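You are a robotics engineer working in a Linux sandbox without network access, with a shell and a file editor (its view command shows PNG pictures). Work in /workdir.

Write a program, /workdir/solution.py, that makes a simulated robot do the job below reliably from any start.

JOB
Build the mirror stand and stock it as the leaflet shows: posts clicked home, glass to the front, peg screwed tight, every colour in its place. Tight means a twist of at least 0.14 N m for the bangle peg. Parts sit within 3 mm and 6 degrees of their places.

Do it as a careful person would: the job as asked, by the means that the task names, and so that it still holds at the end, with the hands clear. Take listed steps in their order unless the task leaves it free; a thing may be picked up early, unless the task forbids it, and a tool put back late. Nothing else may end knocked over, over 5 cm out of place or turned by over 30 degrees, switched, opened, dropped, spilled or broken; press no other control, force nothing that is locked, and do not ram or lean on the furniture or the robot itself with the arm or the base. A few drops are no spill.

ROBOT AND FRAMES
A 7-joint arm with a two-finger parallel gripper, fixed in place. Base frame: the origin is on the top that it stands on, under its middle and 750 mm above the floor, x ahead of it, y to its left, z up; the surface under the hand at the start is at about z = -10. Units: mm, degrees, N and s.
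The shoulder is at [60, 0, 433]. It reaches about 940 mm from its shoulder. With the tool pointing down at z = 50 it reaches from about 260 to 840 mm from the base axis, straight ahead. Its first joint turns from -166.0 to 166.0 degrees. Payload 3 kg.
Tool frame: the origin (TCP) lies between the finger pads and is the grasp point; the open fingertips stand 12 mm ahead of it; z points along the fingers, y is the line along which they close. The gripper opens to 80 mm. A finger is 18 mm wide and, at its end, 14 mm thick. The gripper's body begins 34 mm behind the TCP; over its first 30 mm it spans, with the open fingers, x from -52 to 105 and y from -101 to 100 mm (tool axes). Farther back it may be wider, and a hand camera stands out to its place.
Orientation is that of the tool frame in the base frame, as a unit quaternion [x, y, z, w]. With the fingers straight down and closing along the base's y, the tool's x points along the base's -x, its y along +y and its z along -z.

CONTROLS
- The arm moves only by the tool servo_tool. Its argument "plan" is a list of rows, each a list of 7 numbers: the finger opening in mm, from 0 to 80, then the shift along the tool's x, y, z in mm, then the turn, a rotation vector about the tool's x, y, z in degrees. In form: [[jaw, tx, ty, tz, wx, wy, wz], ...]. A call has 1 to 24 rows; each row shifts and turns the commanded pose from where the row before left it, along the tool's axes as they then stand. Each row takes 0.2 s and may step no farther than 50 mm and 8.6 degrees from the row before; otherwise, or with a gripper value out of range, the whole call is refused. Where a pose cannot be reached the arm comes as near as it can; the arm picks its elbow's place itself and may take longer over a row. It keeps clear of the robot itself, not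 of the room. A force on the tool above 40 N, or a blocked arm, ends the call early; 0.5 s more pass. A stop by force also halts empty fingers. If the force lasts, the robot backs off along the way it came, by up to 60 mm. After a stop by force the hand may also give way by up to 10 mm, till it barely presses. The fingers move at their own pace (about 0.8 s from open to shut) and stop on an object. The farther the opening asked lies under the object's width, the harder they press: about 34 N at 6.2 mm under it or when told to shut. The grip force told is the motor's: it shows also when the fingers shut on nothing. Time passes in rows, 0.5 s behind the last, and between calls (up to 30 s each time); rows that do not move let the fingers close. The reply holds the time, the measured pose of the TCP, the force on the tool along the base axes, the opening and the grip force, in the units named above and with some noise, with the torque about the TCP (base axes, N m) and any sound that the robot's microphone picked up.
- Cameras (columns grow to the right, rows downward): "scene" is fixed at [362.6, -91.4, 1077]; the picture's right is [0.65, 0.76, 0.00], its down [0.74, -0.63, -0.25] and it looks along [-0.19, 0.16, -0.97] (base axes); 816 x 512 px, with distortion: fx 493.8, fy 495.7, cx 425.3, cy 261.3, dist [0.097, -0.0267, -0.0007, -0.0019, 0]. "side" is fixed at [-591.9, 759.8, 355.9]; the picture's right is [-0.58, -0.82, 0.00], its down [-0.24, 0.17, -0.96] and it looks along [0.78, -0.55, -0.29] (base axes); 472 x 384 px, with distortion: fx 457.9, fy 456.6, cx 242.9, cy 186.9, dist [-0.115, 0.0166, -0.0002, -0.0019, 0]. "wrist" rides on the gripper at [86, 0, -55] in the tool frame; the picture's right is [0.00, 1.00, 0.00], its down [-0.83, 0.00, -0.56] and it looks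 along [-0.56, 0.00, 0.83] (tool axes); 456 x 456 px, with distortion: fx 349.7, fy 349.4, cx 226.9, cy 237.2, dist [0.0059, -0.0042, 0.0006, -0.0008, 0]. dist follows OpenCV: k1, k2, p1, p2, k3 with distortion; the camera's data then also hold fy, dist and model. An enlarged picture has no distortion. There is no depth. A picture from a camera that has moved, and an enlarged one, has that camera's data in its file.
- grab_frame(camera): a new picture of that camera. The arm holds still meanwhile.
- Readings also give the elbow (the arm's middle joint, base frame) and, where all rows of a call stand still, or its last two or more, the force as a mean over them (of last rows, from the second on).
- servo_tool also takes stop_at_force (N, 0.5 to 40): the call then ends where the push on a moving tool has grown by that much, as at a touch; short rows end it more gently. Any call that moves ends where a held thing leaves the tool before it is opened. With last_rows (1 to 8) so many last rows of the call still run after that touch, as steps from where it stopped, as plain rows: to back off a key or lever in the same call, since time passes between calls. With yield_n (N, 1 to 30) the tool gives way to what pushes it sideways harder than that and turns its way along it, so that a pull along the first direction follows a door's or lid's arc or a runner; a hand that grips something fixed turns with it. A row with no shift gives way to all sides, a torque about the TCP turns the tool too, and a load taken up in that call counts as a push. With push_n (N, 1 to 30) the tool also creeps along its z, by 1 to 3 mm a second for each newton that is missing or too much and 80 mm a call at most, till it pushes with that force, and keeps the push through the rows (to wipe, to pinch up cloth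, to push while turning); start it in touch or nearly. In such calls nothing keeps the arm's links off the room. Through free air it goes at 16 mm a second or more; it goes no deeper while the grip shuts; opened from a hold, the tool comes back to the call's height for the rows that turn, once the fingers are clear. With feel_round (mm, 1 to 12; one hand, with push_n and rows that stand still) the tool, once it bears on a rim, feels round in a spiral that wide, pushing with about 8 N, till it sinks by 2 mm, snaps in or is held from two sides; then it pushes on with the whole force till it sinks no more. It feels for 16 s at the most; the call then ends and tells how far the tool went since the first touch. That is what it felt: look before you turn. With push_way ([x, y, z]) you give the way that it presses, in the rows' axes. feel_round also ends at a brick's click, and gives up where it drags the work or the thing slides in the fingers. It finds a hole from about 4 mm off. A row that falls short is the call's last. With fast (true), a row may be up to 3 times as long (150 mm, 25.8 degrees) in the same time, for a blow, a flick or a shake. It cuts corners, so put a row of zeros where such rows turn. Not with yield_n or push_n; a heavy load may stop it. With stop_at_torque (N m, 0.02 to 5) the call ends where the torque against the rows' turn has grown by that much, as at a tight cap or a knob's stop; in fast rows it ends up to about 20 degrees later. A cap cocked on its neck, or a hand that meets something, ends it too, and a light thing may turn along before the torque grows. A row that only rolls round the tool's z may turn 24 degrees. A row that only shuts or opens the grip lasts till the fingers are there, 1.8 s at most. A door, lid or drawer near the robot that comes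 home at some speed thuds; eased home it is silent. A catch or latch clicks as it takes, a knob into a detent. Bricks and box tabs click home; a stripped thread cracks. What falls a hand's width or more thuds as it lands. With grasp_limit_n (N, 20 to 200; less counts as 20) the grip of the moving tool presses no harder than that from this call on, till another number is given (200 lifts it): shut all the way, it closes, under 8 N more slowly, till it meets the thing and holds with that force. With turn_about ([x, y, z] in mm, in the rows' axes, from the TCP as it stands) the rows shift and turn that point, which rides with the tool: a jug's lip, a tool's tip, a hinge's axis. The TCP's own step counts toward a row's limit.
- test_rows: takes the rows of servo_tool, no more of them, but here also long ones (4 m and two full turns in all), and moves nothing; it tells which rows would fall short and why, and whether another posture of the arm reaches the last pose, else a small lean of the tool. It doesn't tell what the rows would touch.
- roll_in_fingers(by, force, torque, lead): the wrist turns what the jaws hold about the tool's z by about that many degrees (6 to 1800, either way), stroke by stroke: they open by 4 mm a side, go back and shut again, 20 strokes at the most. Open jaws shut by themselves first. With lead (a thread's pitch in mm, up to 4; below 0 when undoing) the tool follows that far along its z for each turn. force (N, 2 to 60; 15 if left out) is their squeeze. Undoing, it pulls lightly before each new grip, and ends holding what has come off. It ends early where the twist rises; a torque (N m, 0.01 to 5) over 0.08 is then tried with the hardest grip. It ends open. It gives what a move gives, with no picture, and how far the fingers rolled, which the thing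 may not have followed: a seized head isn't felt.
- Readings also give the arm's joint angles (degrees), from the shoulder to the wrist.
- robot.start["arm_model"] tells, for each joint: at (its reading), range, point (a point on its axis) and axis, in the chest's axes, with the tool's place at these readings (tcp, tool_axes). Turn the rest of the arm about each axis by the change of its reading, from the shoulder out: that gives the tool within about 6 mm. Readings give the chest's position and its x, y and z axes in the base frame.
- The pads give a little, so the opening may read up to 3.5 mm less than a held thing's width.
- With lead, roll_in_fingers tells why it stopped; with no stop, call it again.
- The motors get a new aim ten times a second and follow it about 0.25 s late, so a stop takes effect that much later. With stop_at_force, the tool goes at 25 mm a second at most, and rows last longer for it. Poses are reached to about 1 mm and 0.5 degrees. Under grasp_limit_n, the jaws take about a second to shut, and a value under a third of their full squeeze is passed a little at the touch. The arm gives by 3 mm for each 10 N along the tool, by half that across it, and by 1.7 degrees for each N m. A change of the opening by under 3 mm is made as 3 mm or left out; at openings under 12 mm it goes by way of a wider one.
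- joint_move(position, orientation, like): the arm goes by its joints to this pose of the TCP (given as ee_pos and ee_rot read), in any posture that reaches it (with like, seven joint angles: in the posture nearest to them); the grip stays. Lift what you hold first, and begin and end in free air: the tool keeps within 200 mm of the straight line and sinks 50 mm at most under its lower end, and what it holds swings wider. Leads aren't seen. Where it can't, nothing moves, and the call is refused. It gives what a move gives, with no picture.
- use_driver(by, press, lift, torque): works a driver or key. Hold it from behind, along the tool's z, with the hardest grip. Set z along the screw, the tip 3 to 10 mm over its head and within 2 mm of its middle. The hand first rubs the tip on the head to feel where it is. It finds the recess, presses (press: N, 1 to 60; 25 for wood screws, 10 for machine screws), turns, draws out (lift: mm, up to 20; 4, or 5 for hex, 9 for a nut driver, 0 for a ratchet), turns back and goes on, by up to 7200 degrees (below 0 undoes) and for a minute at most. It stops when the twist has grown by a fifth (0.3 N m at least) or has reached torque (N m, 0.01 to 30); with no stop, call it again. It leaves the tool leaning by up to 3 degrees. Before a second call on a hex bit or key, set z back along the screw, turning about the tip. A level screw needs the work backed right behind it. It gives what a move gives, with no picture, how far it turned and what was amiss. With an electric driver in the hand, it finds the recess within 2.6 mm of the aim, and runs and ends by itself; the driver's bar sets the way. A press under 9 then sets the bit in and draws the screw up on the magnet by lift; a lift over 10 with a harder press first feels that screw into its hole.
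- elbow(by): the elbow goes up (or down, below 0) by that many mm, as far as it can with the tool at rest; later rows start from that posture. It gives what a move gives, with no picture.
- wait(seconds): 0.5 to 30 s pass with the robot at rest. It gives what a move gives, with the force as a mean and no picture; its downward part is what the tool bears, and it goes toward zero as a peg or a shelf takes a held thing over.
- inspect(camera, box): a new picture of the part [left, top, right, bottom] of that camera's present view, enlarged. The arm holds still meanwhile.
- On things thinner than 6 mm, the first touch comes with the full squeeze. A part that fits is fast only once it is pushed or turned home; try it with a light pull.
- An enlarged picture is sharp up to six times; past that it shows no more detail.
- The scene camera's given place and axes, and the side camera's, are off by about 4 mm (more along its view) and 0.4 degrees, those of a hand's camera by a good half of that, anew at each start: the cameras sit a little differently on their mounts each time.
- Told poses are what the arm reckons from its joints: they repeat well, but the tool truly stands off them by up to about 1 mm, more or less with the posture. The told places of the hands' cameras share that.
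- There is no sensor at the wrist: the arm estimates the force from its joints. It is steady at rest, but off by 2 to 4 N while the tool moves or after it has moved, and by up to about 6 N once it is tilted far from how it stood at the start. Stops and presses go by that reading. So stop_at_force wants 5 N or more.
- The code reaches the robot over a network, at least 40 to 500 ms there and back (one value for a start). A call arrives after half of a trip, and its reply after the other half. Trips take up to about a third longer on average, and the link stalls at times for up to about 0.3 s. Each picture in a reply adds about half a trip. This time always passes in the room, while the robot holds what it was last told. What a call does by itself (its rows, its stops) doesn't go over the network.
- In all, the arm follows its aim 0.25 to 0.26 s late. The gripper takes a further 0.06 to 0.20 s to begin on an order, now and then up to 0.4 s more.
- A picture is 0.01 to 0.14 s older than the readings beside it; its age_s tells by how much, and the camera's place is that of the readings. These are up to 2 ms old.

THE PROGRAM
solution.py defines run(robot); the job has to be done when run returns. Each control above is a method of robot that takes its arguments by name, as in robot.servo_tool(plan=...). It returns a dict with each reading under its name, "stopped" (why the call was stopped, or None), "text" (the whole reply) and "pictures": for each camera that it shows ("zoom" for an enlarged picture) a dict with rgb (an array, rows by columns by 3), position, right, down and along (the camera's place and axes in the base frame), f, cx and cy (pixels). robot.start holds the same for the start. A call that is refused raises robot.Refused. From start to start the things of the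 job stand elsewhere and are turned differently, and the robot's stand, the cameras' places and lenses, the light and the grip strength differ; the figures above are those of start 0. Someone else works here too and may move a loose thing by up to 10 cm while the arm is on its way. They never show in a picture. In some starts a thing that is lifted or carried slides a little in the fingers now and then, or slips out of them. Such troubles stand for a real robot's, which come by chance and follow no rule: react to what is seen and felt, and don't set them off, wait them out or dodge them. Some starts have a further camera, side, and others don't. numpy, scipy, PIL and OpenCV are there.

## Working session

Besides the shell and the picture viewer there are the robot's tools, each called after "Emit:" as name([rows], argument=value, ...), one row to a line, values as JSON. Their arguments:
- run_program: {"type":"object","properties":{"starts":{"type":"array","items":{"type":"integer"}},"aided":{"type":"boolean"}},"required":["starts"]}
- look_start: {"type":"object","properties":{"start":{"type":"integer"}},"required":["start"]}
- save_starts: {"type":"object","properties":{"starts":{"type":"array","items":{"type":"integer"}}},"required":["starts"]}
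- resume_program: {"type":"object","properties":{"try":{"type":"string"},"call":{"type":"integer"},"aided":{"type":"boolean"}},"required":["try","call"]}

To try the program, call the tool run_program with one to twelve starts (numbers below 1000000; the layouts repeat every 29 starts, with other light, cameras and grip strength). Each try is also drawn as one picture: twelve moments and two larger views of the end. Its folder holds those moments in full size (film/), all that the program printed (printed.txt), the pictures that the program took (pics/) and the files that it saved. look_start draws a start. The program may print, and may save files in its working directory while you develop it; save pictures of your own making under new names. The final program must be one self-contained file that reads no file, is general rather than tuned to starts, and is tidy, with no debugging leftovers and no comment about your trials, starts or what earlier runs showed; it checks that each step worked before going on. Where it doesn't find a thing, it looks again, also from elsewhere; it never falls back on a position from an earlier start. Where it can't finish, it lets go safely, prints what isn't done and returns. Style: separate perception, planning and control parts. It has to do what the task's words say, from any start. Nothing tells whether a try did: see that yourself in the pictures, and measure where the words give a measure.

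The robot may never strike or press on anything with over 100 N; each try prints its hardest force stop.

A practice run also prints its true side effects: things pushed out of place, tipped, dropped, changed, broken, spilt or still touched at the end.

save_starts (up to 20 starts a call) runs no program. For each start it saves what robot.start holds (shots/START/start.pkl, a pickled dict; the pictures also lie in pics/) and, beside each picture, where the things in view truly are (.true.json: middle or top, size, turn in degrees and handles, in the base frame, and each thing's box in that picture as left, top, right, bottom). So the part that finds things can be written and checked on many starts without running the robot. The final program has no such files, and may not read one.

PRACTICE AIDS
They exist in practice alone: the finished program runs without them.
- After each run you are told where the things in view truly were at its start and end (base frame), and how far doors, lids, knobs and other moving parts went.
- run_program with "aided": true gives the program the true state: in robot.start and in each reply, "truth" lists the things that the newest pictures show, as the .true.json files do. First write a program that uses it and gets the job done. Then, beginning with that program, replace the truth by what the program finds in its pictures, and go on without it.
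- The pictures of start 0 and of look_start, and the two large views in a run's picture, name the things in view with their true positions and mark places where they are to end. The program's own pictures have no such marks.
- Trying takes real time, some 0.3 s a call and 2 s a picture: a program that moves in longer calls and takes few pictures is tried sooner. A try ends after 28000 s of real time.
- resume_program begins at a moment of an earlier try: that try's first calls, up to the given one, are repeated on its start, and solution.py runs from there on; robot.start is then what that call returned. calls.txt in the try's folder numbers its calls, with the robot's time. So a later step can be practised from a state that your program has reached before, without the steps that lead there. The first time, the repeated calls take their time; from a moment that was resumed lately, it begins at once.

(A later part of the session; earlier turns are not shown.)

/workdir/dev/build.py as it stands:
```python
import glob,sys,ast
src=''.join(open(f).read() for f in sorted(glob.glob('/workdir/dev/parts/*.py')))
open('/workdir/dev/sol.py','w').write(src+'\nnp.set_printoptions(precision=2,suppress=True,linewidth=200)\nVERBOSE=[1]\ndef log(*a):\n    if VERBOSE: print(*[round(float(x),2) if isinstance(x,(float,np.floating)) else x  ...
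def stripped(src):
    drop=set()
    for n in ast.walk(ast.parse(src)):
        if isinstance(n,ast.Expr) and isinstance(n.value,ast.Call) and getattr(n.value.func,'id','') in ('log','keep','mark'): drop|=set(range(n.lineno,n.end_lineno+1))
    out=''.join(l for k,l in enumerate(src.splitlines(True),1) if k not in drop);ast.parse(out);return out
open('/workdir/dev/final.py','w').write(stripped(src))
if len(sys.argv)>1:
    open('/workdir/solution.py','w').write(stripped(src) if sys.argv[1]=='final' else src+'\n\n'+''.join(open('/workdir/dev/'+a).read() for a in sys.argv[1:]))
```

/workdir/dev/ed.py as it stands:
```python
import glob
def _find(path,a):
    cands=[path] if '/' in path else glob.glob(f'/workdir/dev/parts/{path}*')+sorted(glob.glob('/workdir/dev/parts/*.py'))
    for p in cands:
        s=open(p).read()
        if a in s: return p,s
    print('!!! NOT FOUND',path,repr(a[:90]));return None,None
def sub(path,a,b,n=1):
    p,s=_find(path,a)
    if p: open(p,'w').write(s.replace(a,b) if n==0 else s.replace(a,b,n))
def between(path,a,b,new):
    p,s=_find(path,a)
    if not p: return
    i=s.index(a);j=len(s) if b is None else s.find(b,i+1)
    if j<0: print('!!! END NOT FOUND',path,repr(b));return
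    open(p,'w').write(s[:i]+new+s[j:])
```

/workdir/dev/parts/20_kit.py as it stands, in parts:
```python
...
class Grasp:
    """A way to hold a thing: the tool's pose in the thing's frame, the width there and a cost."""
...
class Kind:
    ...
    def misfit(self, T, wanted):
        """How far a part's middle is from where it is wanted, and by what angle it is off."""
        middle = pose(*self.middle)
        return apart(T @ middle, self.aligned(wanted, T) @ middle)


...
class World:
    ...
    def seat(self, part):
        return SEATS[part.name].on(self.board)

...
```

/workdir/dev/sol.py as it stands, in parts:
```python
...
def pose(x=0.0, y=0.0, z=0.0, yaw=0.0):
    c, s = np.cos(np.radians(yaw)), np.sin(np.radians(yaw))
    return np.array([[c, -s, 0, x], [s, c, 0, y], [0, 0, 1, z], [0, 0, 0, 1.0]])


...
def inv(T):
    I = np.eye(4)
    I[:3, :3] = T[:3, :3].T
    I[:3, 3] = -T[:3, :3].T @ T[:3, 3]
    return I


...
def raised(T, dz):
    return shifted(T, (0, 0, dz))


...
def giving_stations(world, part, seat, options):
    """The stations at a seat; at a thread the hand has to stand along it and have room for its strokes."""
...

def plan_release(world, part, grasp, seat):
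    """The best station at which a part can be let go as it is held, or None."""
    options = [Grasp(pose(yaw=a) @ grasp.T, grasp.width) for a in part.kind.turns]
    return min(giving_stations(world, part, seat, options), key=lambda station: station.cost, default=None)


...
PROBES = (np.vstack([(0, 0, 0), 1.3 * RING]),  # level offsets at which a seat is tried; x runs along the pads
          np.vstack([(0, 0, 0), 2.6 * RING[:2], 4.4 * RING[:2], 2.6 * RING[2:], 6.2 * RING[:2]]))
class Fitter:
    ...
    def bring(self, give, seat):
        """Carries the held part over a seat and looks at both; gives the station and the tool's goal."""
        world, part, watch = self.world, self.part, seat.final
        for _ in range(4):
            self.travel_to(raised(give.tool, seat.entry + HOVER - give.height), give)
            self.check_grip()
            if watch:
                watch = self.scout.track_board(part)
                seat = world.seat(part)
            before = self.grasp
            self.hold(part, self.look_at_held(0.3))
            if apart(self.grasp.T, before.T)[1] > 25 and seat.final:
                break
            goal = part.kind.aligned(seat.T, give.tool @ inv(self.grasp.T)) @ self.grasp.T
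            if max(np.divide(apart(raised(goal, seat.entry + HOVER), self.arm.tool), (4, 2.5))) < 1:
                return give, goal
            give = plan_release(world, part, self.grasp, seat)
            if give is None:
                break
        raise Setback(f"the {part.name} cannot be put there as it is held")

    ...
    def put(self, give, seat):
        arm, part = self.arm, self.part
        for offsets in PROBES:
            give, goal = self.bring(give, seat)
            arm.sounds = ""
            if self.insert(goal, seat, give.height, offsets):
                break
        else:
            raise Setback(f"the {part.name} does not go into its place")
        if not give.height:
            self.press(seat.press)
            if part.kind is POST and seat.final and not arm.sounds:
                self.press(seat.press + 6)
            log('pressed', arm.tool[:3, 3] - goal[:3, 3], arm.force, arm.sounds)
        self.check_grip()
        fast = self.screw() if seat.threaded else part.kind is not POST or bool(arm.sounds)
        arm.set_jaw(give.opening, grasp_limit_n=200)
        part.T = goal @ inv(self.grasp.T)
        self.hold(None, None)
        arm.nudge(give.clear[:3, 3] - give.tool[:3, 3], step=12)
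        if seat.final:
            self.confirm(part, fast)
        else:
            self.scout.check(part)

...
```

```bash
cd /workdir/dev && grep -n "def misfit" -B12 -A8 parts/20_kit.py && python3 - <<'EOF'
from ed import *
sub('52','''def plan_release(world, part, grasp, seat):
    """The best station at which a part can be let go as it is held, or None."""
    options = [Grasp(pose(yaw=a) @ grasp.T, grasp.width) for a in part.kind.turns]
    return min(giving_stations(world, part, seat, options), key=lambda station: station.cost, default=None)
''','''def plan_release(world, part, grasp, seat, q):
    """The best station near a posture at which a part can be let go as it is held, or None."""
    options = [Grasp(pose(yaw=a) @ grasp.T, grasp.width) for a in part.kind.turns]
    found = giving_stations(world, part, seat, options)
    return min(found, key=lambda station: station.cost + abs(station.q - q).max() / 60, default=None)
''')
sub('64','''            give = plan_release(world, part, self.grasp, seat)
            if give is None:
                break''','''            give = plan_release(world, part, self.grasp, seat, give.q)
            if give is None:
                break''')
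sub('64','''            give = plan_release(world, part, self.grasp, seat)
            try:''','''            give = plan_release(world, part, self.grasp, seat, self.arm.joints)
            try:''')
sub('64','''        arm, part = self.arm, self.part
        for offsets in PROBES:''','''        arm, part = self.arm, self.part
        if part.kind.misfit(give.tool @ inv(self.grasp.T), raised(seat.T, give.height))[0] > 5:
            give = plan_release(self.world, part, self.grasp, seat, give.q) or give
        for offsets in PROBES:''')
EOF
grep -n "plan_release" parts/*.py x*.py dev.py; python3 build.py dev.py; cat cfg.json
```

```text
299-        self.turns = range(0, 360, symmetry or 15)
300-        self.middle = np.array([0, 0, height / 2])
301-        spins = np.array([pose(yaw=a) for a in self.turns])
302-        for grasp in self.grasps:  # grasps that the symmetry makes alike share a family
303-            grasp.family = min(T.tobytes() for T in np.rint(100 * spins @ grasp.T + 0.01).astype(int))
304-
305-    def aligned(self, T, like):
306-        """Of the poses that look the same as T, the one nearest to another."""
307-        D = inv(T) @ like
308-        yaw = np.degrees(np.arctan2(D[1, 0] - D[0, 1], D[0, 0] + D[1, 1]))
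309-        return T @ pose(yaw=yaw if self.round else yaw - wrap(yaw, self.turns.step))
310-
311:    def misfit(self, T, wanted):
312-        """How far a part's middle is from where it is wanted, and by what angle it is off."""
313-        middle = pose(*self.middle)
314-        return apart(T @ middle, self.aligned(wanted, T) @ middle)
315-
316-
317-UPRIGHT, ON_SIDE, ON_BACK = pose(), turn(y=90), turn(x=90)
318-HALVES, CROSSWISE, QUARTERS, ALL_ROUND = (0, 180), (90, 270), (0, 90, 180, 270), range(0, 360, 15)
319-LEANS, FLAT = (0, 7, 14, 22, 30, 40, 50), (70, 90, 110, 130)
parts/52_plan2.py:190:def plan_release(world, part, grasp, seat, q):
parts/64_hand.py:126:            give = plan_release(world, part, self.grasp, seat, give.q)
parts/64_hand.py:166:            give = plan_release(self.world, part, self.grasp, seat, give.q) or give
parts/64_hand.py:280:            give = plan_release(world, part, self.grasp, seat, self.arm.joints)
x5.py:10:    seat=w.seat(p);f.put(plan_release(w,p,f.grasp,seat),seat)
{"aided":1,"setbacks":10}
```

Emit:
run_program(starts=[253,264,265,266,267,268,269,270,271,272,273,274], aided=true)

```text
start 253: the program ran to its end; ended at 1012 s after 671 calls; force stops 0; side effects: none; picture: runs/069_start253/film.png
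truly, at the start (base frame, mm): mirror middle [349.0, 288.0, 65.0], turned -64.0 degrees; top rail middle [183.0, 207.0, 17.0], turned -64.0 degrees; bangle middle [437.0, -482.0, 11.0], turned -25.0 degrees; lipstick rack middle [233.0, -444.0, 17.0], turned -79.0 degrees; brush holder middle [87.0, -392.0, 19.0], turned 8.0 degrees; red lipstick middle [310.0, -462.0, 39.0], turned -85.0 degrees; pink lipstick middle [314.0, -505.0, 39.0], turned -6.0 degrees; orange lipstick middle [365.0, -489.0, 39.0], turned 167.0 degrees; purple lipstick middle [291.0, -418.0, 39.0], turned -79.0 degrees; teal nail polish middle [344.0, -377.0, 36.0], turned -79.0 degrees; yellow nail polish middle [355.0, -436.0, 36.0], turned -79.0 degrees; black powder brush middle [408.0, -366.0, 64.0], turned -79.0 degrees; white blusher brush middle [418.0, -420.0, 64.0], turned -79.0 degrees; grooved post middle [233.0, 298.0, 77.0], turned -64.0 degrees; grooved post middle [260.0, 244.0, 77.0], turned -64.0 degrees; bangle peg middle [291.0, 181.0, 29.0], turned 116.0 degrees
truly, at the end (base frame, mm): mirror middle [415.0, -98.0, 81.0], turned -88.0 degrees; top rail middle [416.0, -98.0, 150.0], turned 92.0 degrees; bangle middle [341.0, -227.0, 27.0], turned 142.0 degrees; lipstick rack middle [324.0, -70.0, 21.0], turned -88.0 degrees; brush holder middle [333.0, 33.0, 29.0], turned 92.0 degrees; red lipstick middle [322.0, -21.0, 47.0], turned 2.0 degrees; pink lipstick middle [323.0, -54.0, 47.0], turned 92.0 degrees; orange lipstick middle [325.0, -87.0, 47.0], turned 92.0 degrees; purple lipstick middle [326.0, -120.0, 47.0], turned -86.0 degrees; teal nail polish middle [316.0, -165.0, 40.0], turned -18.0 degrees; yellow nail polish middle [363.0, -163.0, 40.0], turned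 -137.0 degrees; black powder brush middle [353.0, 34.0, 72.0], turned 62.0 degrees; white blusher brush middle [313.0, 32.0, 72.0], turned 77.0 degrees; grooved post middle [412.0, -11.0, 81.0], turned -88.0 degrees; grooved post middle [419.0, -187.0, 81.0], turned 92.0 degrees; bangle peg middle [341.0, -227.0, 45.0], turned 134.0 degrees
                                                                                                                                                                                                                                                                                                                                                                                                                                                                                                                                                                                                                                                                                                                                                                                                                                                                                                                                                                                                                                                                                                                                                                                                                                                                                                                                                                                                                                                                                                                                                                                                                                                                                                                                                                                                                                                                                                                                                                                                                                                                                                                                        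                                                                                                                                                                                                                                                                                                                                                                                                                                           
open: [] 1118 s

start 264: the program ran to its end; ended at 1130 s after 631 calls; force stops 0; side effects: none; picture: runs/069_start264/film.png
truly, at the start (base frame, mm): mirror middle [49.0, 493.0, 61.0], turned -42.0 degrees; top rail middle [-74.0, 355.0, 13.0], turned -42.0 degrees; bangle middle [549.0, 5.0, 7.0], turned -144.0 degrees; lipstick rack middle [363.0, -59.0, 13.0], turned 135.0 degrees; brush holder middle [289.0, -138.0, 16.0], turned 67.0 degrees; red lipstick middle [450.0, -47.0, 35.0], turned 58.0 degrees; pink lipstick middle [368.0, 13.0, 35.0], turned -46.0 degrees; orange lipstick middle [498.0, -49.0, 35.0], turned -46.0 degrees; purple lipstick middle [441.0, 4.0, 35.0], turned 94.0 degrees; teal nail polish middle [422.0, 44.0, 32.0], turned -46.0 degrees; yellow nail polish middle [521.0, -85.0, 32.0], turned 46.0 degrees; black powder brush middle [469.0, 89.0, 61.0], turned -46.0 degrees; white blusher brush middle [507.0, 49.0, 61.0], turned -46.0 degrees; grooved post middle [-62.0, 458.0, 73.0], turned -42.0 degrees; grooved post middle [-17.0, 418.0, 73.0], turned -42.0 degrees; bangle peg middle [35.0, 372.0, 25.0], turned 138.0 degrees
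truly, at the end (base frame, mm): mirror middle [314.0, 273.0, 77.0], turned -46.0 degrees; top rail middle [315.0, 273.0, 146.0], turned 134.0 degrees; bangle middle [344.0, 127.0, 23.0], turned 154.0 degrees; lipstick rack middle [228.0, 234.0, 17.0], turned 134.0 degrees; brush holder middle [166.0, 317.0, 26.0], turned 134.0 degrees; red lipstick middle [193.0, 270.0, 43.0], turned 44.0 degrees; pink lipstick middle [216.0, 246.0, 43.0], turned -47.0 degrees; orange lipstick middle [239.0, 222.0, 43.0], turned -136.0 degrees; purple lipstick middle [262.0, 198.0, 43.0], turned 44.0 degrees; teal nail polish middle [283.0, 157.0, 36.0], turned 27.0 degrees; yellow nail polish middle [318.0, 190.0, 36.0], turned -44.0 degrees; black powder brush middle [180.0, 331.0, 69.0], turned 29.0 degrees; white blusher brush middle [152.0, 303.0, 69.0], turned 104.0 degrees; grooved post middle [254.0, 337.0, 78.0], turned -46.0 degrees; grooved post middle [376.0, 209.0, 78.0], turned -46.0 degrees; bangle peg middle [344.0, 127.0, 41.0], turned 127.0 degrees
                                                                                                                                                                                                                                                                                                                                                                                                                                                                                                                                                                                                                                                                                                                                                                                                                                                                                                                                                                                                                                                                                                                                                                                                                                                                                                                                                                                  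                                                                                                                                                                                                                                                                                                                                                                                                                                                                                                                                                                                                                                                                                                                                                                                                                                                                                                                                                                                                                                                                                                                                                                                                 
open: [] 1190 s

start 265: the program ran to its end; ended at 2397 s after 1177 calls; force stops 0; side effects: none; picture: runs/069_start265/film.png
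truly, at the start (base frame, mm): mirror middle [24.0, 460.0, 61.0], turned -42.0 degrees; top rail middle [-101.0, 323.0, 13.0], turned -42.0 degrees; bangle middle [571.0, -2.0, 7.0], turned -39.0 degrees; lipstick rack middle [281.0, -133.0, 7.0], turned -26.0 degrees; brush holder middle [469.0, -129.0, 22.0], turned -105.0 degrees; red lipstick middle [511.0, -87.0, 35.0], turned 93.0 degrees; pink lipstick middle [378.0, 6.0, 35.0], turned -39.0 degrees; orange lipstick middle [514.0, -40.0, 35.0], turned -39.0 degrees; purple lipstick middle [410.0, -33.0, 35.0], turned 26.0 degrees; teal nail polish middle [427.0, 43.0, 32.0], turned -39.0 degrees; yellow nail polish middle [474.0, 6.0, 32.0], turned -39.0 degrees; black powder brush middle [471.0, 159.0, 5.0], turned -119.0 degrees; white blusher brush middle [511.0, 59.0, 61.0], turned -39.0 degrees; grooved post middle [-88.0, 427.0, 73.0], turned -42.0 degrees; grooved post middle [-44.0, 386.0, 73.0], turned -42.0 degrees; bangle peg middle [8.0, 339.0, 25.0], turned 138.0 degrees
truly, at the end (base frame, mm): mirror middle [282.0, 244.0, 77.0], turned -40.0 degrees; top rail middle [282.0, 244.0, 146.0], turned 140.0 degrees; bangle middle [326.0, 104.0, 23.0], turned -109.0 degrees; lipstick rack middle [199.0, 195.0, 17.0], turned -40.0 degrees; brush holder middle [129.0, 272.0, 26.0], turned 140.0 degrees; red lipstick middle [162.0, 226.0, 43.0], turned 140.0 degrees; pink lipstick middle [187.0, 205.0, 43.0], turned 50.0 degrees; orange lipstick middle [212.0, 184.0, 43.0], turned -41.0 degrees; purple lipstick middle [237.0, 163.0, 43.0], turned 50.0 degrees; teal nail polish middle [264.0, 125.0, 36.0], turned -93.0 degrees; yellow nail polish middle [295.0, 161.0, 36.0], turned 100.0 degrees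; black powder brush middle [142.0, 287.0, 69.0], turned 17.0 degrees; white blusher brush middle [116.0, 256.0, 69.0], turned 93.0 degrees; grooved post middle [215.0, 300.0, 77.0], turned -40.0 degrees; grooved post middle [350.0, 187.0, 77.0], turned -40.0 degrees; bangle peg middle [327.0, 102.0, 41.0], turned 127.0 degrees
                                                                                                                                                                                                                                                                                                                                                                                                                                                                                                                                                                                                                                                                                                                                                                                                                                                                                                                                                                                                                                                                                                                                                                                                                                                                                                                                                                                                                                                                                                                                                                                                                                                                                                                                                                                                                                                                                                                                                                                                                                                                                                                                                      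                                                                                                                                                                                                                                                                                                                                                                                                                             
open: [] 2548 s

start 266: the program ran to its end; ended at 286 s after 184 calls; force stops 0; side effects: none; picture: runs/069_start266/film.png
truly, at the start (base frame, mm): mirror middle [826.0, 390.0, 66.0], turned -126.0 degrees; top rail middle [676.0, 498.0, 18.0], turned -126.0 degrees; bangle middle [329.0, -194.0, 12.0], turned -139.0 degrees; lipstick rack middle [286.0, 2.0, 18.0], turned -139.0 degrees; brush holder middle [224.0, -98.0, 26.0], turned -125.0 degrees; red lipstick middle [309.0, -140.0, 40.0], turned 25.0 degrees; pink lipstick middle [296.0, -77.0, 40.0], turned -74.0 degrees; orange lipstick middle [275.0, -153.0, 40.0], turned 131.0 degrees; purple lipstick middle [338.0, -35.0, 40.0], turned -139.0 degrees; teal nail polish middle [399.0, -61.0, 37.0], turned -139.0 degrees; yellow nail polish middle [354.0, -100.0, 37.0], turned -139.0 degrees; black powder brush middle [451.0, -132.0, 17.0], turned 134.0 degrees; white blusher brush middle [400.0, -146.0, 65.0], turned -139.0 degrees; grooved post middle [780.0, 497.0, 78.0], turned -126.0 degrees; grooved post middle [745.0, 449.0, 78.0], turned -126.0 degrees; bangle peg middle [715.0, 388.0, 24.0], turned -8.0 degrees
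truly, at the end (base frame, mm): mirror middle [826.0, 390.0, 66.0], turned -126.0 degrees; top rail middle [676.0, 498.0, 18.0], turned -126.0 degrees; bangle middle [329.0, -194.0, 12.0], turned -139.0 degrees; lipstick rack middle [286.0, 2.0, 18.0], turned -139.0 degrees; brush holder middle [224.0, -98.0, 26.0], turned -125.0 degrees; red lipstick middle [309.0, -140.0, 40.0], turned 25.0 degrees; pink lipstick middle [296.0, -77.0, 40.0], turned -74.0 degrees; orange lipstick middle [275.0, -153.0, 40.0], turned 131.0 degrees; purple lipstick middle [338.0, -35.0, 40.0], turned -139.0 degrees; teal nail polish middle [399.0, -61.0, 37.0], turned -139.0 degrees; yellow nail polish middle [354.0, -100.0, 37.0], turned -139.0 degrees; black powder brush middle [451.0, -132.0, 17.0], turned 134.0 degrees; white blusher brush middle [400.0, -146.0, 65.0], turned -139.0 degrees; grooved post middle [780.0, 497.0, 78.0], turned -126.0 degrees; grooved post middle [745.0, 449.0, 78.0], turned -126.0 degrees; bangle peg middle [715.0, 388.0, 24.0], turned -8.0 degrees
                                                                                                                                                                                                                                                                                                                                                                                                                                                                                                                                                                                                                                                                                                                                                                                                                                                                                                                                                                                                                                                                                                                                                                                                                                                                                                                                                                   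                                                                                                                                                                                                                                                                                                                                                                                                                                                                                                                                                                                                                                                                                                                                                                                                                                                                                                                                                                                                                                                                                                                                                                            
open: ['first post', 'second post', 'mirror'] 310 s

start 267: the program ran to its end; ended at 1326 s after 708 calls; force stops 0; side effects: none; picture: runs/069_start267/film.png
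truly, at the start (base frame, mm): mirror middle [364.0, 380.0, 65.0], turned -91.0 degrees; top rail middle [95.0, 250.0, 3.0], turned -13.0 degrees; bangle middle [384.0, -314.0, 11.0], turned -92.0 degrees; lipstick rack middle [211.0, -211.0, 17.0], turned -92.0 degrees; brush holder middle [229.0, -322.0, 25.0], turned -92.0 degrees; red lipstick middle [272.0, -244.0, 39.0], turned -92.0 degrees; pink lipstick middle [276.0, -154.0, 39.0], turned -92.0 degrees; orange lipstick middle [298.0, -321.0, 39.0], turned -145.0 degrees; purple lipstick middle [274.0, -199.0, 39.0], turned -92.0 degrees; teal nail polish middle [335.0, -172.0, 36.0], turned -92.0 degrees; yellow nail polish middle [313.0, -224.0, 36.0], turned 83.0 degrees; black powder brush middle [539.0, -293.0, 8.0], turned -47.0 degrees; white blusher brush middle [398.0, -229.0, 64.0], turned -92.0 degrees; grooved post middle [265.0, 441.0, 77.0], turned -91.0 degrees; grooved post middle [264.0, 381.0, 77.0], turned -91.0 degrees; bangle peg middle [263.0, 311.0, 29.0], turned 89.0 degrees
truly, at the end (base frame, mm): mirror middle [398.0, 78.0, 81.0], turned -87.0 degrees; top rail middle [398.0, 78.0, 150.0], turned -87.0 degrees; bangle middle [324.0, -52.0, 27.0], turned 105.0 degrees; lipstick rack middle [307.0, 106.0, 21.0], turned -87.0 degrees; brush holder middle [315.0, 209.0, 29.0], turned 92.0 degrees; red lipstick middle [304.0, 155.0, 47.0], turned 3.0 degrees; pink lipstick middle [306.0, 122.0, 47.0], turned -87.0 degrees; orange lipstick middle [307.0, 89.0, 47.0], turned 93.0 degrees; purple lipstick middle [309.0, 57.0, 47.0], turned -88.0 degrees; teal nail polish middle [298.0, 12.0, 40.0], turned -17.0 degrees; yellow nail polish middle [346.0, 14.0, 40.0], turned 58.0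 degrees; black powder brush middle [335.0, 210.0, 72.0], turned -171.0 degrees; white blusher brush middle [295.0, 208.0, 72.0], turned -103.0 degrees; grooved post middle [394.0, 166.0, 81.0], turned -88.0 degrees; grooved post middle [402.0, -10.0, 81.0], turned -88.0 degrees; bangle peg middle [323.0, -51.0, 45.0], turned 135.0 degrees
                                                                                                                                                                                                                                                                                                                                                                                                                                                                                                                                                                                                                                                                                                                                                                                                                                                                                                                                                                                                                                                                                                                                                                                                                                                                                                                                                                                                                                                                                                                                                                                                                                                                                                                                                                                                                                                                                                                                                                                                                                                                                                                                          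                                                                                                                                                                                                                                                                                                                                                                                                                                         
open: [] 1336 s

start 268: the program ran to its end; ended at 1297 s after 771 calls; force stops 0; side effects: none; picture: runs/069_start268/film.png
truly, at the start (base frame, mm): mirror middle [73.0, 483.0, 61.0], turned -45.0 degrees; top rail middle [-56.0, 211.0, 6.0], turned 43.0 degrees; bangle middle [584.0, -60.0, 7.0], turned -52.0 degrees; lipstick rack middle [390.0, -80.0, 13.0], turned 137.0 degrees; brush holder middle [471.0, -167.0, 22.0], turned -52.0 degrees; red lipstick middle [454.0, -80.0, 35.0], turned -52.0 degrees; pink lipstick middle [399.0, -9.0, 35.0], turned -52.0 degrees; orange lipstick middle [476.0, 147.0, 29.0], turned -119.0 degrees; purple lipstick middle [426.0, -44.0, 35.0], turned -52.0 degrees; teal nail polish middle [533.0, -114.0, 32.0], turned -100.0 degrees; yellow nail polish middle [512.0, -22.0, 32.0], turned -111.0 degrees; black powder brush middle [634.0, 143.0, 4.0], turned 167.0 degrees; white blusher brush middle [540.0, 13.0, 61.0], turned -52.0 degrees; grooved post middle [-40.0, 454.0, 73.0], turned -45.0 degrees; grooved post middle [3.0, 412.0, 73.0], turned -45.0 degrees; bangle peg middle [52.0, 363.0, 25.0], turned 135.0 degrees
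truly, at the end (base frame, mm): mirror middle [315.0, 265.0, 77.0], turned -46.0 degrees; top rail middle [315.0, 264.0, 146.0], turned 134.0 degrees; bangle middle [344.0, 119.0, 23.0], turned -113.0 degrees; lipstick rack middle [228.0, 225.0, 17.0], turned 134.0 degrees; brush holder middle [166.0, 309.0, 26.0], turned 134.0 degrees; red lipstick middle [194.0, 261.0, 43.0], turned 44.0 degrees; pink lipstick middle [217.0, 237.0, 43.0], turned -135.0 degrees; orange lipstick middle [240.0, 213.0, 43.0], turned -46.0 degrees; purple lipstick middle [262.0, 190.0, 43.0], turned -46.0 degrees; teal nail polish middle [284.0, 149.0, 36.0], turned -133.0 degrees; yellow nail polish middle [319.0, 182.0, 36.0], turned -114.0 degrees; black powder brush middle [180.0, 323.0, 69.0], turned 55.0 degrees; white blusher brush middle [152.0, 295.0, 69.0], turned 57.0 degrees; grooved post middle [254.0, 328.0, 77.0], turned -46.0 degrees; grooved post middle [376.0, 201.0, 77.0], turned -46.0 degrees; bangle peg middle [344.0, 119.0, 41.0], turned 175.0 degrees
                                                                                                                                                                                                                                                                                                                                                                                                                                                                                                                                                                                                                                                                                                                                                                                                                                                                                                                                                                                                                                                                                                                                                                                                                                                                                                                                                                              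                                                                                                                                                                                                                                                                                                                                                                                                                                                                                                                                                                                                                                                                                                                                                                                                                                                                                                                                                                                                                                                                                                                                                                                                     
open: [] 1642 s

start 269: the program ran to its end; ended at 1405 s after 745 calls; force stops 1, the hardest at 40 N; side effects: none; picture: runs/069_start269/film.png
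truly, at the start (base frame, mm): mirror middle [335.0, 342.0, 67.0], turned -94.0 degrees; top rail middle [151.0, 357.0, 19.0], turned -94.0 degrees; bangle middle [352.0, -373.0, 13.0], turned 86.0 degrees; lipstick rack middle [226.0, -307.0, 19.0], turned -86.0 degrees; brush holder middle [104.0, -355.0, 21.0], turned 141.0 degrees; red lipstick middle [420.0, -422.0, 41.0], turned 82.0 degrees; pink lipstick middle [308.0, -298.0, 41.0], turned 32.0 degrees; orange lipstick middle [280.0, -421.0, 41.0], turned -146.0 degrees; purple lipstick middle [423.0, -348.0, 41.0], turned -4.0 degrees; teal nail polish middle [344.0, -253.0, 38.0], turned -86.0 degrees; yellow nail polish middle [349.0, -313.0, 38.0], turned -86.0 degrees; black powder brush middle [409.0, -248.0, 66.0], turned -86.0 degrees; white blusher brush middle [413.0, -303.0, 66.0], turned -86.0 degrees; grooved post middle [240.0, 410.0, 79.0], turned -94.0 degrees; grooved post middle [235.0, 350.0, 79.0], turned -94.0 degrees; bangle peg middle [245.0, 269.0, 25.0], turned -113.0 degrees
truly, at the end (base frame, mm): mirror middle [402.0, -3.0, 83.0], turned -88.0 degrees; top rail middle [402.0, -3.0, 152.0], turned 92.0 degrees; bangle middle [327.0, -130.0, 29.0], turned -127.0 degrees; lipstick rack middle [311.0, 25.0, 23.0], turned -88.0 degrees; brush holder middle [321.0, 129.0, 31.0], turned -89.0 degrees; red lipstick middle [310.0, 75.0, 49.0], turned 2.0 degrees; pink lipstick middle [311.0, 42.0, 49.0], turned 2.0 degrees; orange lipstick middle [311.0, 9.0, 49.0], turned -88.0 degrees; purple lipstick middle [313.0, -24.0, 49.0], turned 92.0 degrees; teal nail polish middle [301.0, -68.0, 42.0], turned -24.0 degrees; yellow nail polish middle [349.0, -67.0, 42.0], turned -144.0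 degrees; black powder brush middle [341.0, 130.0, 74.0], turned 48.0 degrees; white blusher brush middle [301.0, 129.0, 74.0], turned 78.0 degrees; grooved post middle [405.0, -91.0, 83.0], turned -88.0 degrees; grooved post middle [399.0, 85.0, 83.0], turned -88.0 degrees; bangle peg middle [326.0, -131.0, 47.0], turned -52.0 degrees
                                                                                                                                                                                                                                                                                                                                                                                                                                                                                                                                                                                                                                                                                                                                                                                                                                                                                                                                                                                                                                                                                                                                                                                                                                                                                                                                                                                                                                                                                                                                                                                                                                                                                                                                                                                                                                                                                                                                                                                                                                                                                                                                              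                                                                                                                                                                                                                                                                                                                                                                                                                                     
open: [] 1431 s

start 270: the program ran to its end; ended at 1690 s after 863 calls; force stops 0; side effects: none; picture: runs/069_start270/film.png
truly, at the start (base frame, mm): mirror middle [844.0, -273.0, 63.0], turned -169.0 degrees; top rail middle [808.0, -91.0, 15.0], turned -169.0 degrees; bangle middle [150.0, -354.0, 9.0], turned -173.0 degrees; lipstick rack middle [281.0, -43.0, 9.0], turned -45.0 degrees; brush holder middle [118.0, -202.0, 23.0], turned -173.0 degrees; red lipstick middle [202.0, -233.0, 37.0], turned -173.0 degrees; pink lipstick middle [291.0, -222.0, 37.0], turned -173.0 degrees; orange lipstick middle [163.0, -288.0, 37.0], turned -173.0 degrees; purple lipstick middle [239.0, -205.0, 37.0], turned 50.0 degrees; teal nail polish middle [283.0, -284.0, 34.0], turned -173.0 degrees; yellow nail polish middle [214.0, -315.0, 34.0], turned 33.0 degrees; black powder brush middle [106.0, -303.0, 12.0], turned 74.0 degrees; white blusher brush middle [236.0, -355.0, 62.0], turned -173.0 degrees; grooved post middle [883.0, -163.0, 75.0], turned -169.0 degrees; grooved post middle [824.0, -175.0, 75.0], turned -169.0 degrees; bangle peg middle [756.0, -188.0, 27.0], turned 11.0 degrees
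truly, at the end (base frame, mm): mirror middle [526.0, -305.0, 79.0], turned -174.0 degrees; top rail middle [527.0, -306.0, 148.0], turned -174.0 degrees; bangle middle [394.0, -240.0, 25.0], turned -137.0 degrees; lipstick rack middle [548.0, -212.0, 19.0], turned 6.0 degrees; brush holder middle [652.0, -215.0, 27.0], turned -173.0 degrees; red lipstick middle [598.0, -207.0, 45.0], turned -84.0 degrees; pink lipstick middle [565.0, -210.0, 45.0], turned -174.0 degrees; orange lipstick middle [532.0, -214.0, 45.0], turned -84.0 degrees; purple lipstick middle [499.0, -218.0, 45.0], turned -173.0 degrees; teal nail polish middle [454.0, -211.0, 38.0], turned 30.0 degrees; yellow nail polish middle [459.0, -258.0, 38.0], turned -50.0 degrees; black powder brush middle [655.0, -234.0, 70.0], turned -149.0 degrees; white blusher brush middle [650.0, -195.0, 70.0], turned -40.0 degrees; grooved post middle [439.0, -315.0, 79.0], turned -174.0 degrees; grooved post middle [614.0, -296.0, 79.0], turned -174.0 degrees; bangle peg middle [393.0, -240.0, 43.0], turned -97.0 degrees
                                                                                                                                                                                                                                                                                                                                                                                                                                                                                                                                                                                                                                                                                                                                                                                                                                                                                                                                                                                                                                                                                                                                                                                                                                                                                                                                                         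                                                                                                                                                                                                                                                                                                                                                                                                                                                                                                                                                                                                                                                                                                                                                                                                                                                                                                                                                                                                                                                                                                                                                                                                                          
open: [] 1682 s

start 271: the program ran to its end; ended at 1430 s after 753 calls; force stops 0; side effects: none; picture: runs/069_start271/film.png
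truly, at the start (base frame, mm): mirror middle [23.0, 469.0, 63.0], turned -42.0 degrees; top rail middle [-100.0, 331.0, 15.0], turned -42.0 degrees; bangle middle [570.0, -28.0, 9.0], turned -44.0 degrees; lipstick rack middle [262.0, -117.0, 9.0], turned 131.0 degrees; brush holder middle [357.0, -216.0, 17.0], turned 72.0 degrees; red lipstick middle [538.0, -90.0, 37.0], turned -57.0 degrees; pink lipstick middle [472.0, -126.0, 37.0], turned 23.0 degrees; orange lipstick middle [510.0, -61.0, 37.0], turned -44.0 degrees; purple lipstick middle [483.0, -36.0, 37.0], turned -75.0 degrees; teal nail polish middle [491.0, 96.0, 34.0], turned -174.0 degrees; yellow nail polish middle [434.0, 19.0, 34.0], turned 49.0 degrees; black powder brush middle [613.0, 97.0, 6.0], turned -111.0 degrees; white blusher brush middle [515.0, 38.0, 62.0], turned -44.0 degrees; grooved post middle [-88.0, 434.0, 75.0], turned -42.0 degrees; grooved post middle [-44.0, 394.0, 75.0], turned -42.0 degrees; bangle peg middle [9.0, 348.0, 27.0], turned 138.0 degrees
truly, at the end (base frame, mm): mirror middle [309.0, 247.0, 79.0], turned -45.0 degrees; top rail middle [309.0, 247.0, 148.0], turned 135.0 degrees; bangle middle [342.0, 103.0, 25.0], turned -114.0 degrees; lipstick rack middle [223.0, 206.0, 19.0], turned 135.0 degrees; brush holder middle [159.0, 287.0, 27.0], turned -45.0 degrees; red lipstick middle [188.0, 241.0, 45.0], turned 45.0 degrees; pink lipstick middle [211.0, 217.0, 45.0], turned 45.0 degrees; orange lipstick middle [235.0, 194.0, 45.0], turned -132.0 degrees; purple lipstick middle [258.0, 171.0, 45.0], turned -135.0 degrees; teal nail polish middle [281.0, 130.0, 38.0], turned 94.0 degrees; yellow nail polish middle [315.0, 164.0, 38.0], turned 34.0 degrees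; black powder brush middle [174.0, 302.0, 70.0], turned -106.0 degrees; white blusher brush middle [145.0, 273.0, 70.0], turned 107.0 degrees; grooved post middle [247.0, 309.0, 79.0], turned -45.0 degrees; grooved post middle [372.0, 185.0, 79.0], turned -45.0 degrees; bangle peg middle [341.0, 102.0, 43.0], turned 114.0 degrees
                                                                                                                                                                                                                                                                                                                                                                                                                                                                                                                                                                                                                                                                                                                                                                                                                                                                                                                                                                                                                                                                                                                                                                                                                                                                                                                                                                                                                                                                                                                                                                                                                                                                                                                                                                                                                                                                                                                                                                                                                                                                                                                                                   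                                                                                                                                                                                                                                                                                                                                                                                                                                
open: [] 1424 s

start 272: the program ran to its end; ended at 961 s after 618 calls; force stops 0; side effects: none; picture: runs/069_start272/film.png
truly, at the start (base frame, mm): mirror middle [-14.0, 588.0, 64.0], turned -28.0 degrees; top rail middle [-102.0, 425.0, 16.0], turned -28.0 degrees; bangle middle [503.0, 44.0, 10.0], turned -47.0 degrees; lipstick rack middle [309.0, -8.0, 16.0], turned -47.0 degrees; brush holder middle [400.0, -73.0, 25.0], turned -47.0 degrees; red lipstick middle [385.0, -5.0, 38.0], turned 157.0 degrees; pink lipstick middle [313.0, 78.0, 38.0], turned -47.0 degrees; orange lipstick middle [442.0, 14.0, 38.0], turned -47.0 degrees; purple lipstick middle [344.0, 45.0, 38.0], turned -47.0 degrees; teal nail polish middle [385.0, 146.0, 35.0], turned 125.0 degrees; yellow nail polish middle [421.0, 54.0, 35.0], turned 176.0 degrees; black powder brush middle [530.0, 237.0, 8.0], turned 48.0 degrees; white blusher brush middle [452.0, 113.0, 64.0], turned -47.0 degrees; grooved post middle [-115.0, 529.0, 76.0], turned -28.0 degrees; grooved post middle [-62.0, 500.0, 76.0], turned -28.0 degrees; bangle peg middle [0.0, 467.0, 28.0], turned 152.0 degrees
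truly, at the end (base frame, mm): mirror middle [263.0, 338.0, 80.0], turned -47.0 degrees; top rail middle [263.0, 339.0, 149.0], turned 133.0 degrees; bangle middle [290.0, 193.0, 26.0], turned 161.0 degrees; lipstick rack middle [175.0, 301.0, 20.0], turned 133.0 degrees; brush holder middle [115.0, 385.0, 29.0], turned 133.0 degrees; red lipstick middle [142.0, 337.0, 46.0], turned 133.0 degrees; pink lipstick middle [164.0, 313.0, 46.0], turned -137.0 degrees; orange lipstick middle [186.0, 288.0, 46.0], turned -137.0 degrees; purple lipstick middle [208.0, 265.0, 46.0], turned -47.0 degrees; teal nail polish middle [230.0, 224.0, 39.0], turned 93.0 degrees; yellow nail polish middle [265.0, 256.0, 39.0], turned 128.0 degrees; black powder brush middle [129.0, 398.0, 72.0], turned 78.0 degrees; white blusher brush middle [100.0, 370.0, 72.0], turned 178.0 degrees; grooved post middle [203.0, 403.0, 80.0], turned -47.0 degrees; grooved post middle [323.0, 275.0, 80.0], turned -47.0 degrees; bangle peg middle [290.0, 193.0, 44.0], turned 154.0 degrees
                                                                                                                                                                                                                                                                                                                                                                                                                                                                                                                                                                                                                                                                                                                                                                                                                                                                                                                                                                                                                                                                                                                                                                                                                                                                                                                                                                               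                                                                                                                                                                                                                                                                                                                                                                                                                                                                                                                                                                                                                                                                                                                                                                                                                                                                                                                                                                                                                                                                                                                                                                                                    
open: [] 1076 s

start 273: the program ran to its end; ended at 1401 s after 767 calls; force stops 1, the hardest at 40 N; side effects: none; picture: runs/069_start273/film.png
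truly, at the start (base frame, mm): mirror middle [550.0, 66.0, 63.0], turned -125.0 degrees; top rail middle [398.0, 172.0, 15.0], turned -125.0 degrees; bangle middle [89.0, -472.0, 9.0], turned 56.0 degrees; lipstick rack middle [-1.0, -297.0, 15.0], turned -130.0 degrees; brush holder middle [-55.0, -396.0, 24.0], turned -130.0 degrees; red lipstick middle [27.0, -360.0, 37.0], turned -130.0 degrees; pink lipstick middle [85.0, -291.0, 37.0], turned -130.0 degrees; orange lipstick middle [114.0, -544.0, 31.0], turned 43.0 degrees; purple lipstick middle [56.0, -326.0, 37.0], turned -130.0 degrees; teal nail polish middle [-3.0, -456.0, 34.0], turned -138.0 degrees; yellow nail polish middle [58.0, -391.0, 34.0], turned 53.0 degrees; black powder brush middle [213.0, -451.0, 7.0], turned -23.0 degrees; white blusher brush middle [136.0, -425.0, 63.0], turned -130.0 degrees; grooved post middle [502.0, 173.0, 75.0], turned -125.0 degrees; grooved post middle [468.0, 123.0, 75.0], turned -125.0 degrees; bangle peg middle [405.0, 61.0, 21.0], turned -57.0 degrees
truly, at the end (base frame, mm): mirror middle [337.0, -209.0, 79.0], turned -130.0 degrees; top rail middle [338.0, -208.0, 148.0], turned -130.0 degrees; bangle middle [196.0, -253.0, 25.0], turned 0.0 degrees; lipstick rack middle [290.0, -125.0, 19.0], turned -130.0 degrees; brush holder middle [367.0, -55.0, 28.0], turned -130.0 degrees; red lipstick middle [322.0, -87.0, 45.0], turned -40.0 degrees; pink lipstick middle [301.0, -112.0, 45.0], turned -40.0 degrees; orange lipstick middle [279.0, -138.0, 45.0], turned -40.0 degrees; purple lipstick middle [257.0, -163.0, 45.0], turned -130.0 degrees; teal nail polish middle [220.0, -189.0, 38.0], turned 8.0 degrees; yellow nail polish middle [256.0, -220.0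, 38.0], turned 30.0 degrees; black powder brush middle [382.0, -69.0, 71.0], turned -81.0 degrees; white blusher brush middle [352.0, -42.0, 71.0], turned -11.0 degrees; grooved post middle [395.0, -141.0, 79.0], turned -130.0 degrees; grooved post middle [281.0, -276.0, 79.0], turned -130.0 degrees; bangle peg middle [196.0, -252.0, 43.0], turned -49.0 degrees
                                                                                                                                                                                                                                                                                                                                                                                                                                                                                                                                                                                                                                                                                                                                                                                                                                                                                                                                                                                                                                                                                                                                                                                                                                                                                                                                                                                                                                                                                                                                                                                                                                                                                                                                                                                                                                                                                                                                                                                                                                                                                                                   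                                                                                                                                                                                                                                                                                                                                                                                                                                                                
open: [] 1463 s

start 274: the program ran to its end; ended at 1122 s after 664 calls; force stops 0; side effects: none; picture: runs/069_start274/film.png
truly, at the start (base frame, mm): mirror middle [364.0, 2.0, 60.0], turned -85.0 degrees; top rail middle [179.0, -13.0, 12.0], turned -85.0 degrees; bangle middle [347.0, -703.0, 6.0], turned -91.0 degrees; lipstick rack middle [33.0, -511.0, 6.0], turned 51.0 degrees; brush holder middle [58.0, -708.0, 15.0], turned -145.0 degrees; red lipstick middle [234.0, -635.0, 34.0], turned -91.0 degrees; pink lipstick middle [236.0, -545.0, 34.0], turned -91.0 degrees; orange lipstick middle [259.0, -694.0, 34.0], turned 54.0 degrees; purple lipstick middle [235.0, -590.0, 34.0], turned -91.0 degrees; teal nail polish middle [296.0, -562.0, 31.0], turned -91.0 degrees; yellow nail polish middle [294.0, -622.0, 31.0], turned -91.0 degrees; black powder brush middle [361.0, -563.0, 60.0], turned -91.0 degrees; white blusher brush middle [359.0, -618.0, 60.0], turned -91.0 degrees; grooved post middle [259.0, 54.0, 72.0], turned -85.0 degrees; grooved post middle [264.0, -6.0, 72.0], turned -85.0 degrees; bangle peg middle [270.0, -76.0, 24.0], turned 95.0 degrees
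truly, at the end (base frame, mm): mirror middle [352.0, -323.0, 76.0], turned -92.0 degrees; top rail middle [352.0, -323.0, 145.0], turned 89.0 degrees; bangle middle [268.0, -446.0, 22.0], turned 102.0 degrees; lipstick rack middle [263.0, -289.0, 16.0], turned 89.0 degrees; brush holder middle [279.0, -187.0, 25.0], turned -92.0 degrees; red lipstick middle [265.0, -239.0, 42.0], turned -1.0 degrees; pink lipstick middle [264.0, -273.0, 42.0], turned -90.0 degrees; orange lipstick middle [263.0, -305.0, 42.0], turned -1.0 degrees; purple lipstick middle [262.0, -338.0, 42.0], turned -91.0 degrees; teal nail polish middle [248.0, -382.0, 35.0], turned -19.0 degrees; yellow nail polish middle [295.0, -384.0, 35.0], turned -90.0 degrees; black powder brush middle [299.0, -187.0, 68.0], turned 72.0 degrees; white blusher brush middle [260.0, -187.0, 68.0], turned 91.0 degrees; grooved post middle [355.0, -235.0, 76.0], turned 88.0 degrees; grooved post middle [350.0, -411.0, 76.0], turned -92.0 degrees; bangle peg middle [269.0, -446.0, 40.0], turned 79.0 degrees
                                                                                                                                                                                                                                                                                                                                                                                                                                                                                                                                                                                                                                                                                                                                                                                                                                                                                                                                                                                                                                                                                                                                                                                                                                                                                                                                                                       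                                                                                                                                                                                                                                                                                                                                                                                                                                                                                                                                                                                                                                                                                                                                                                                                                                                                                                                                                                                                                                                                                                                                                                                                            
open: [] 1299 s
```

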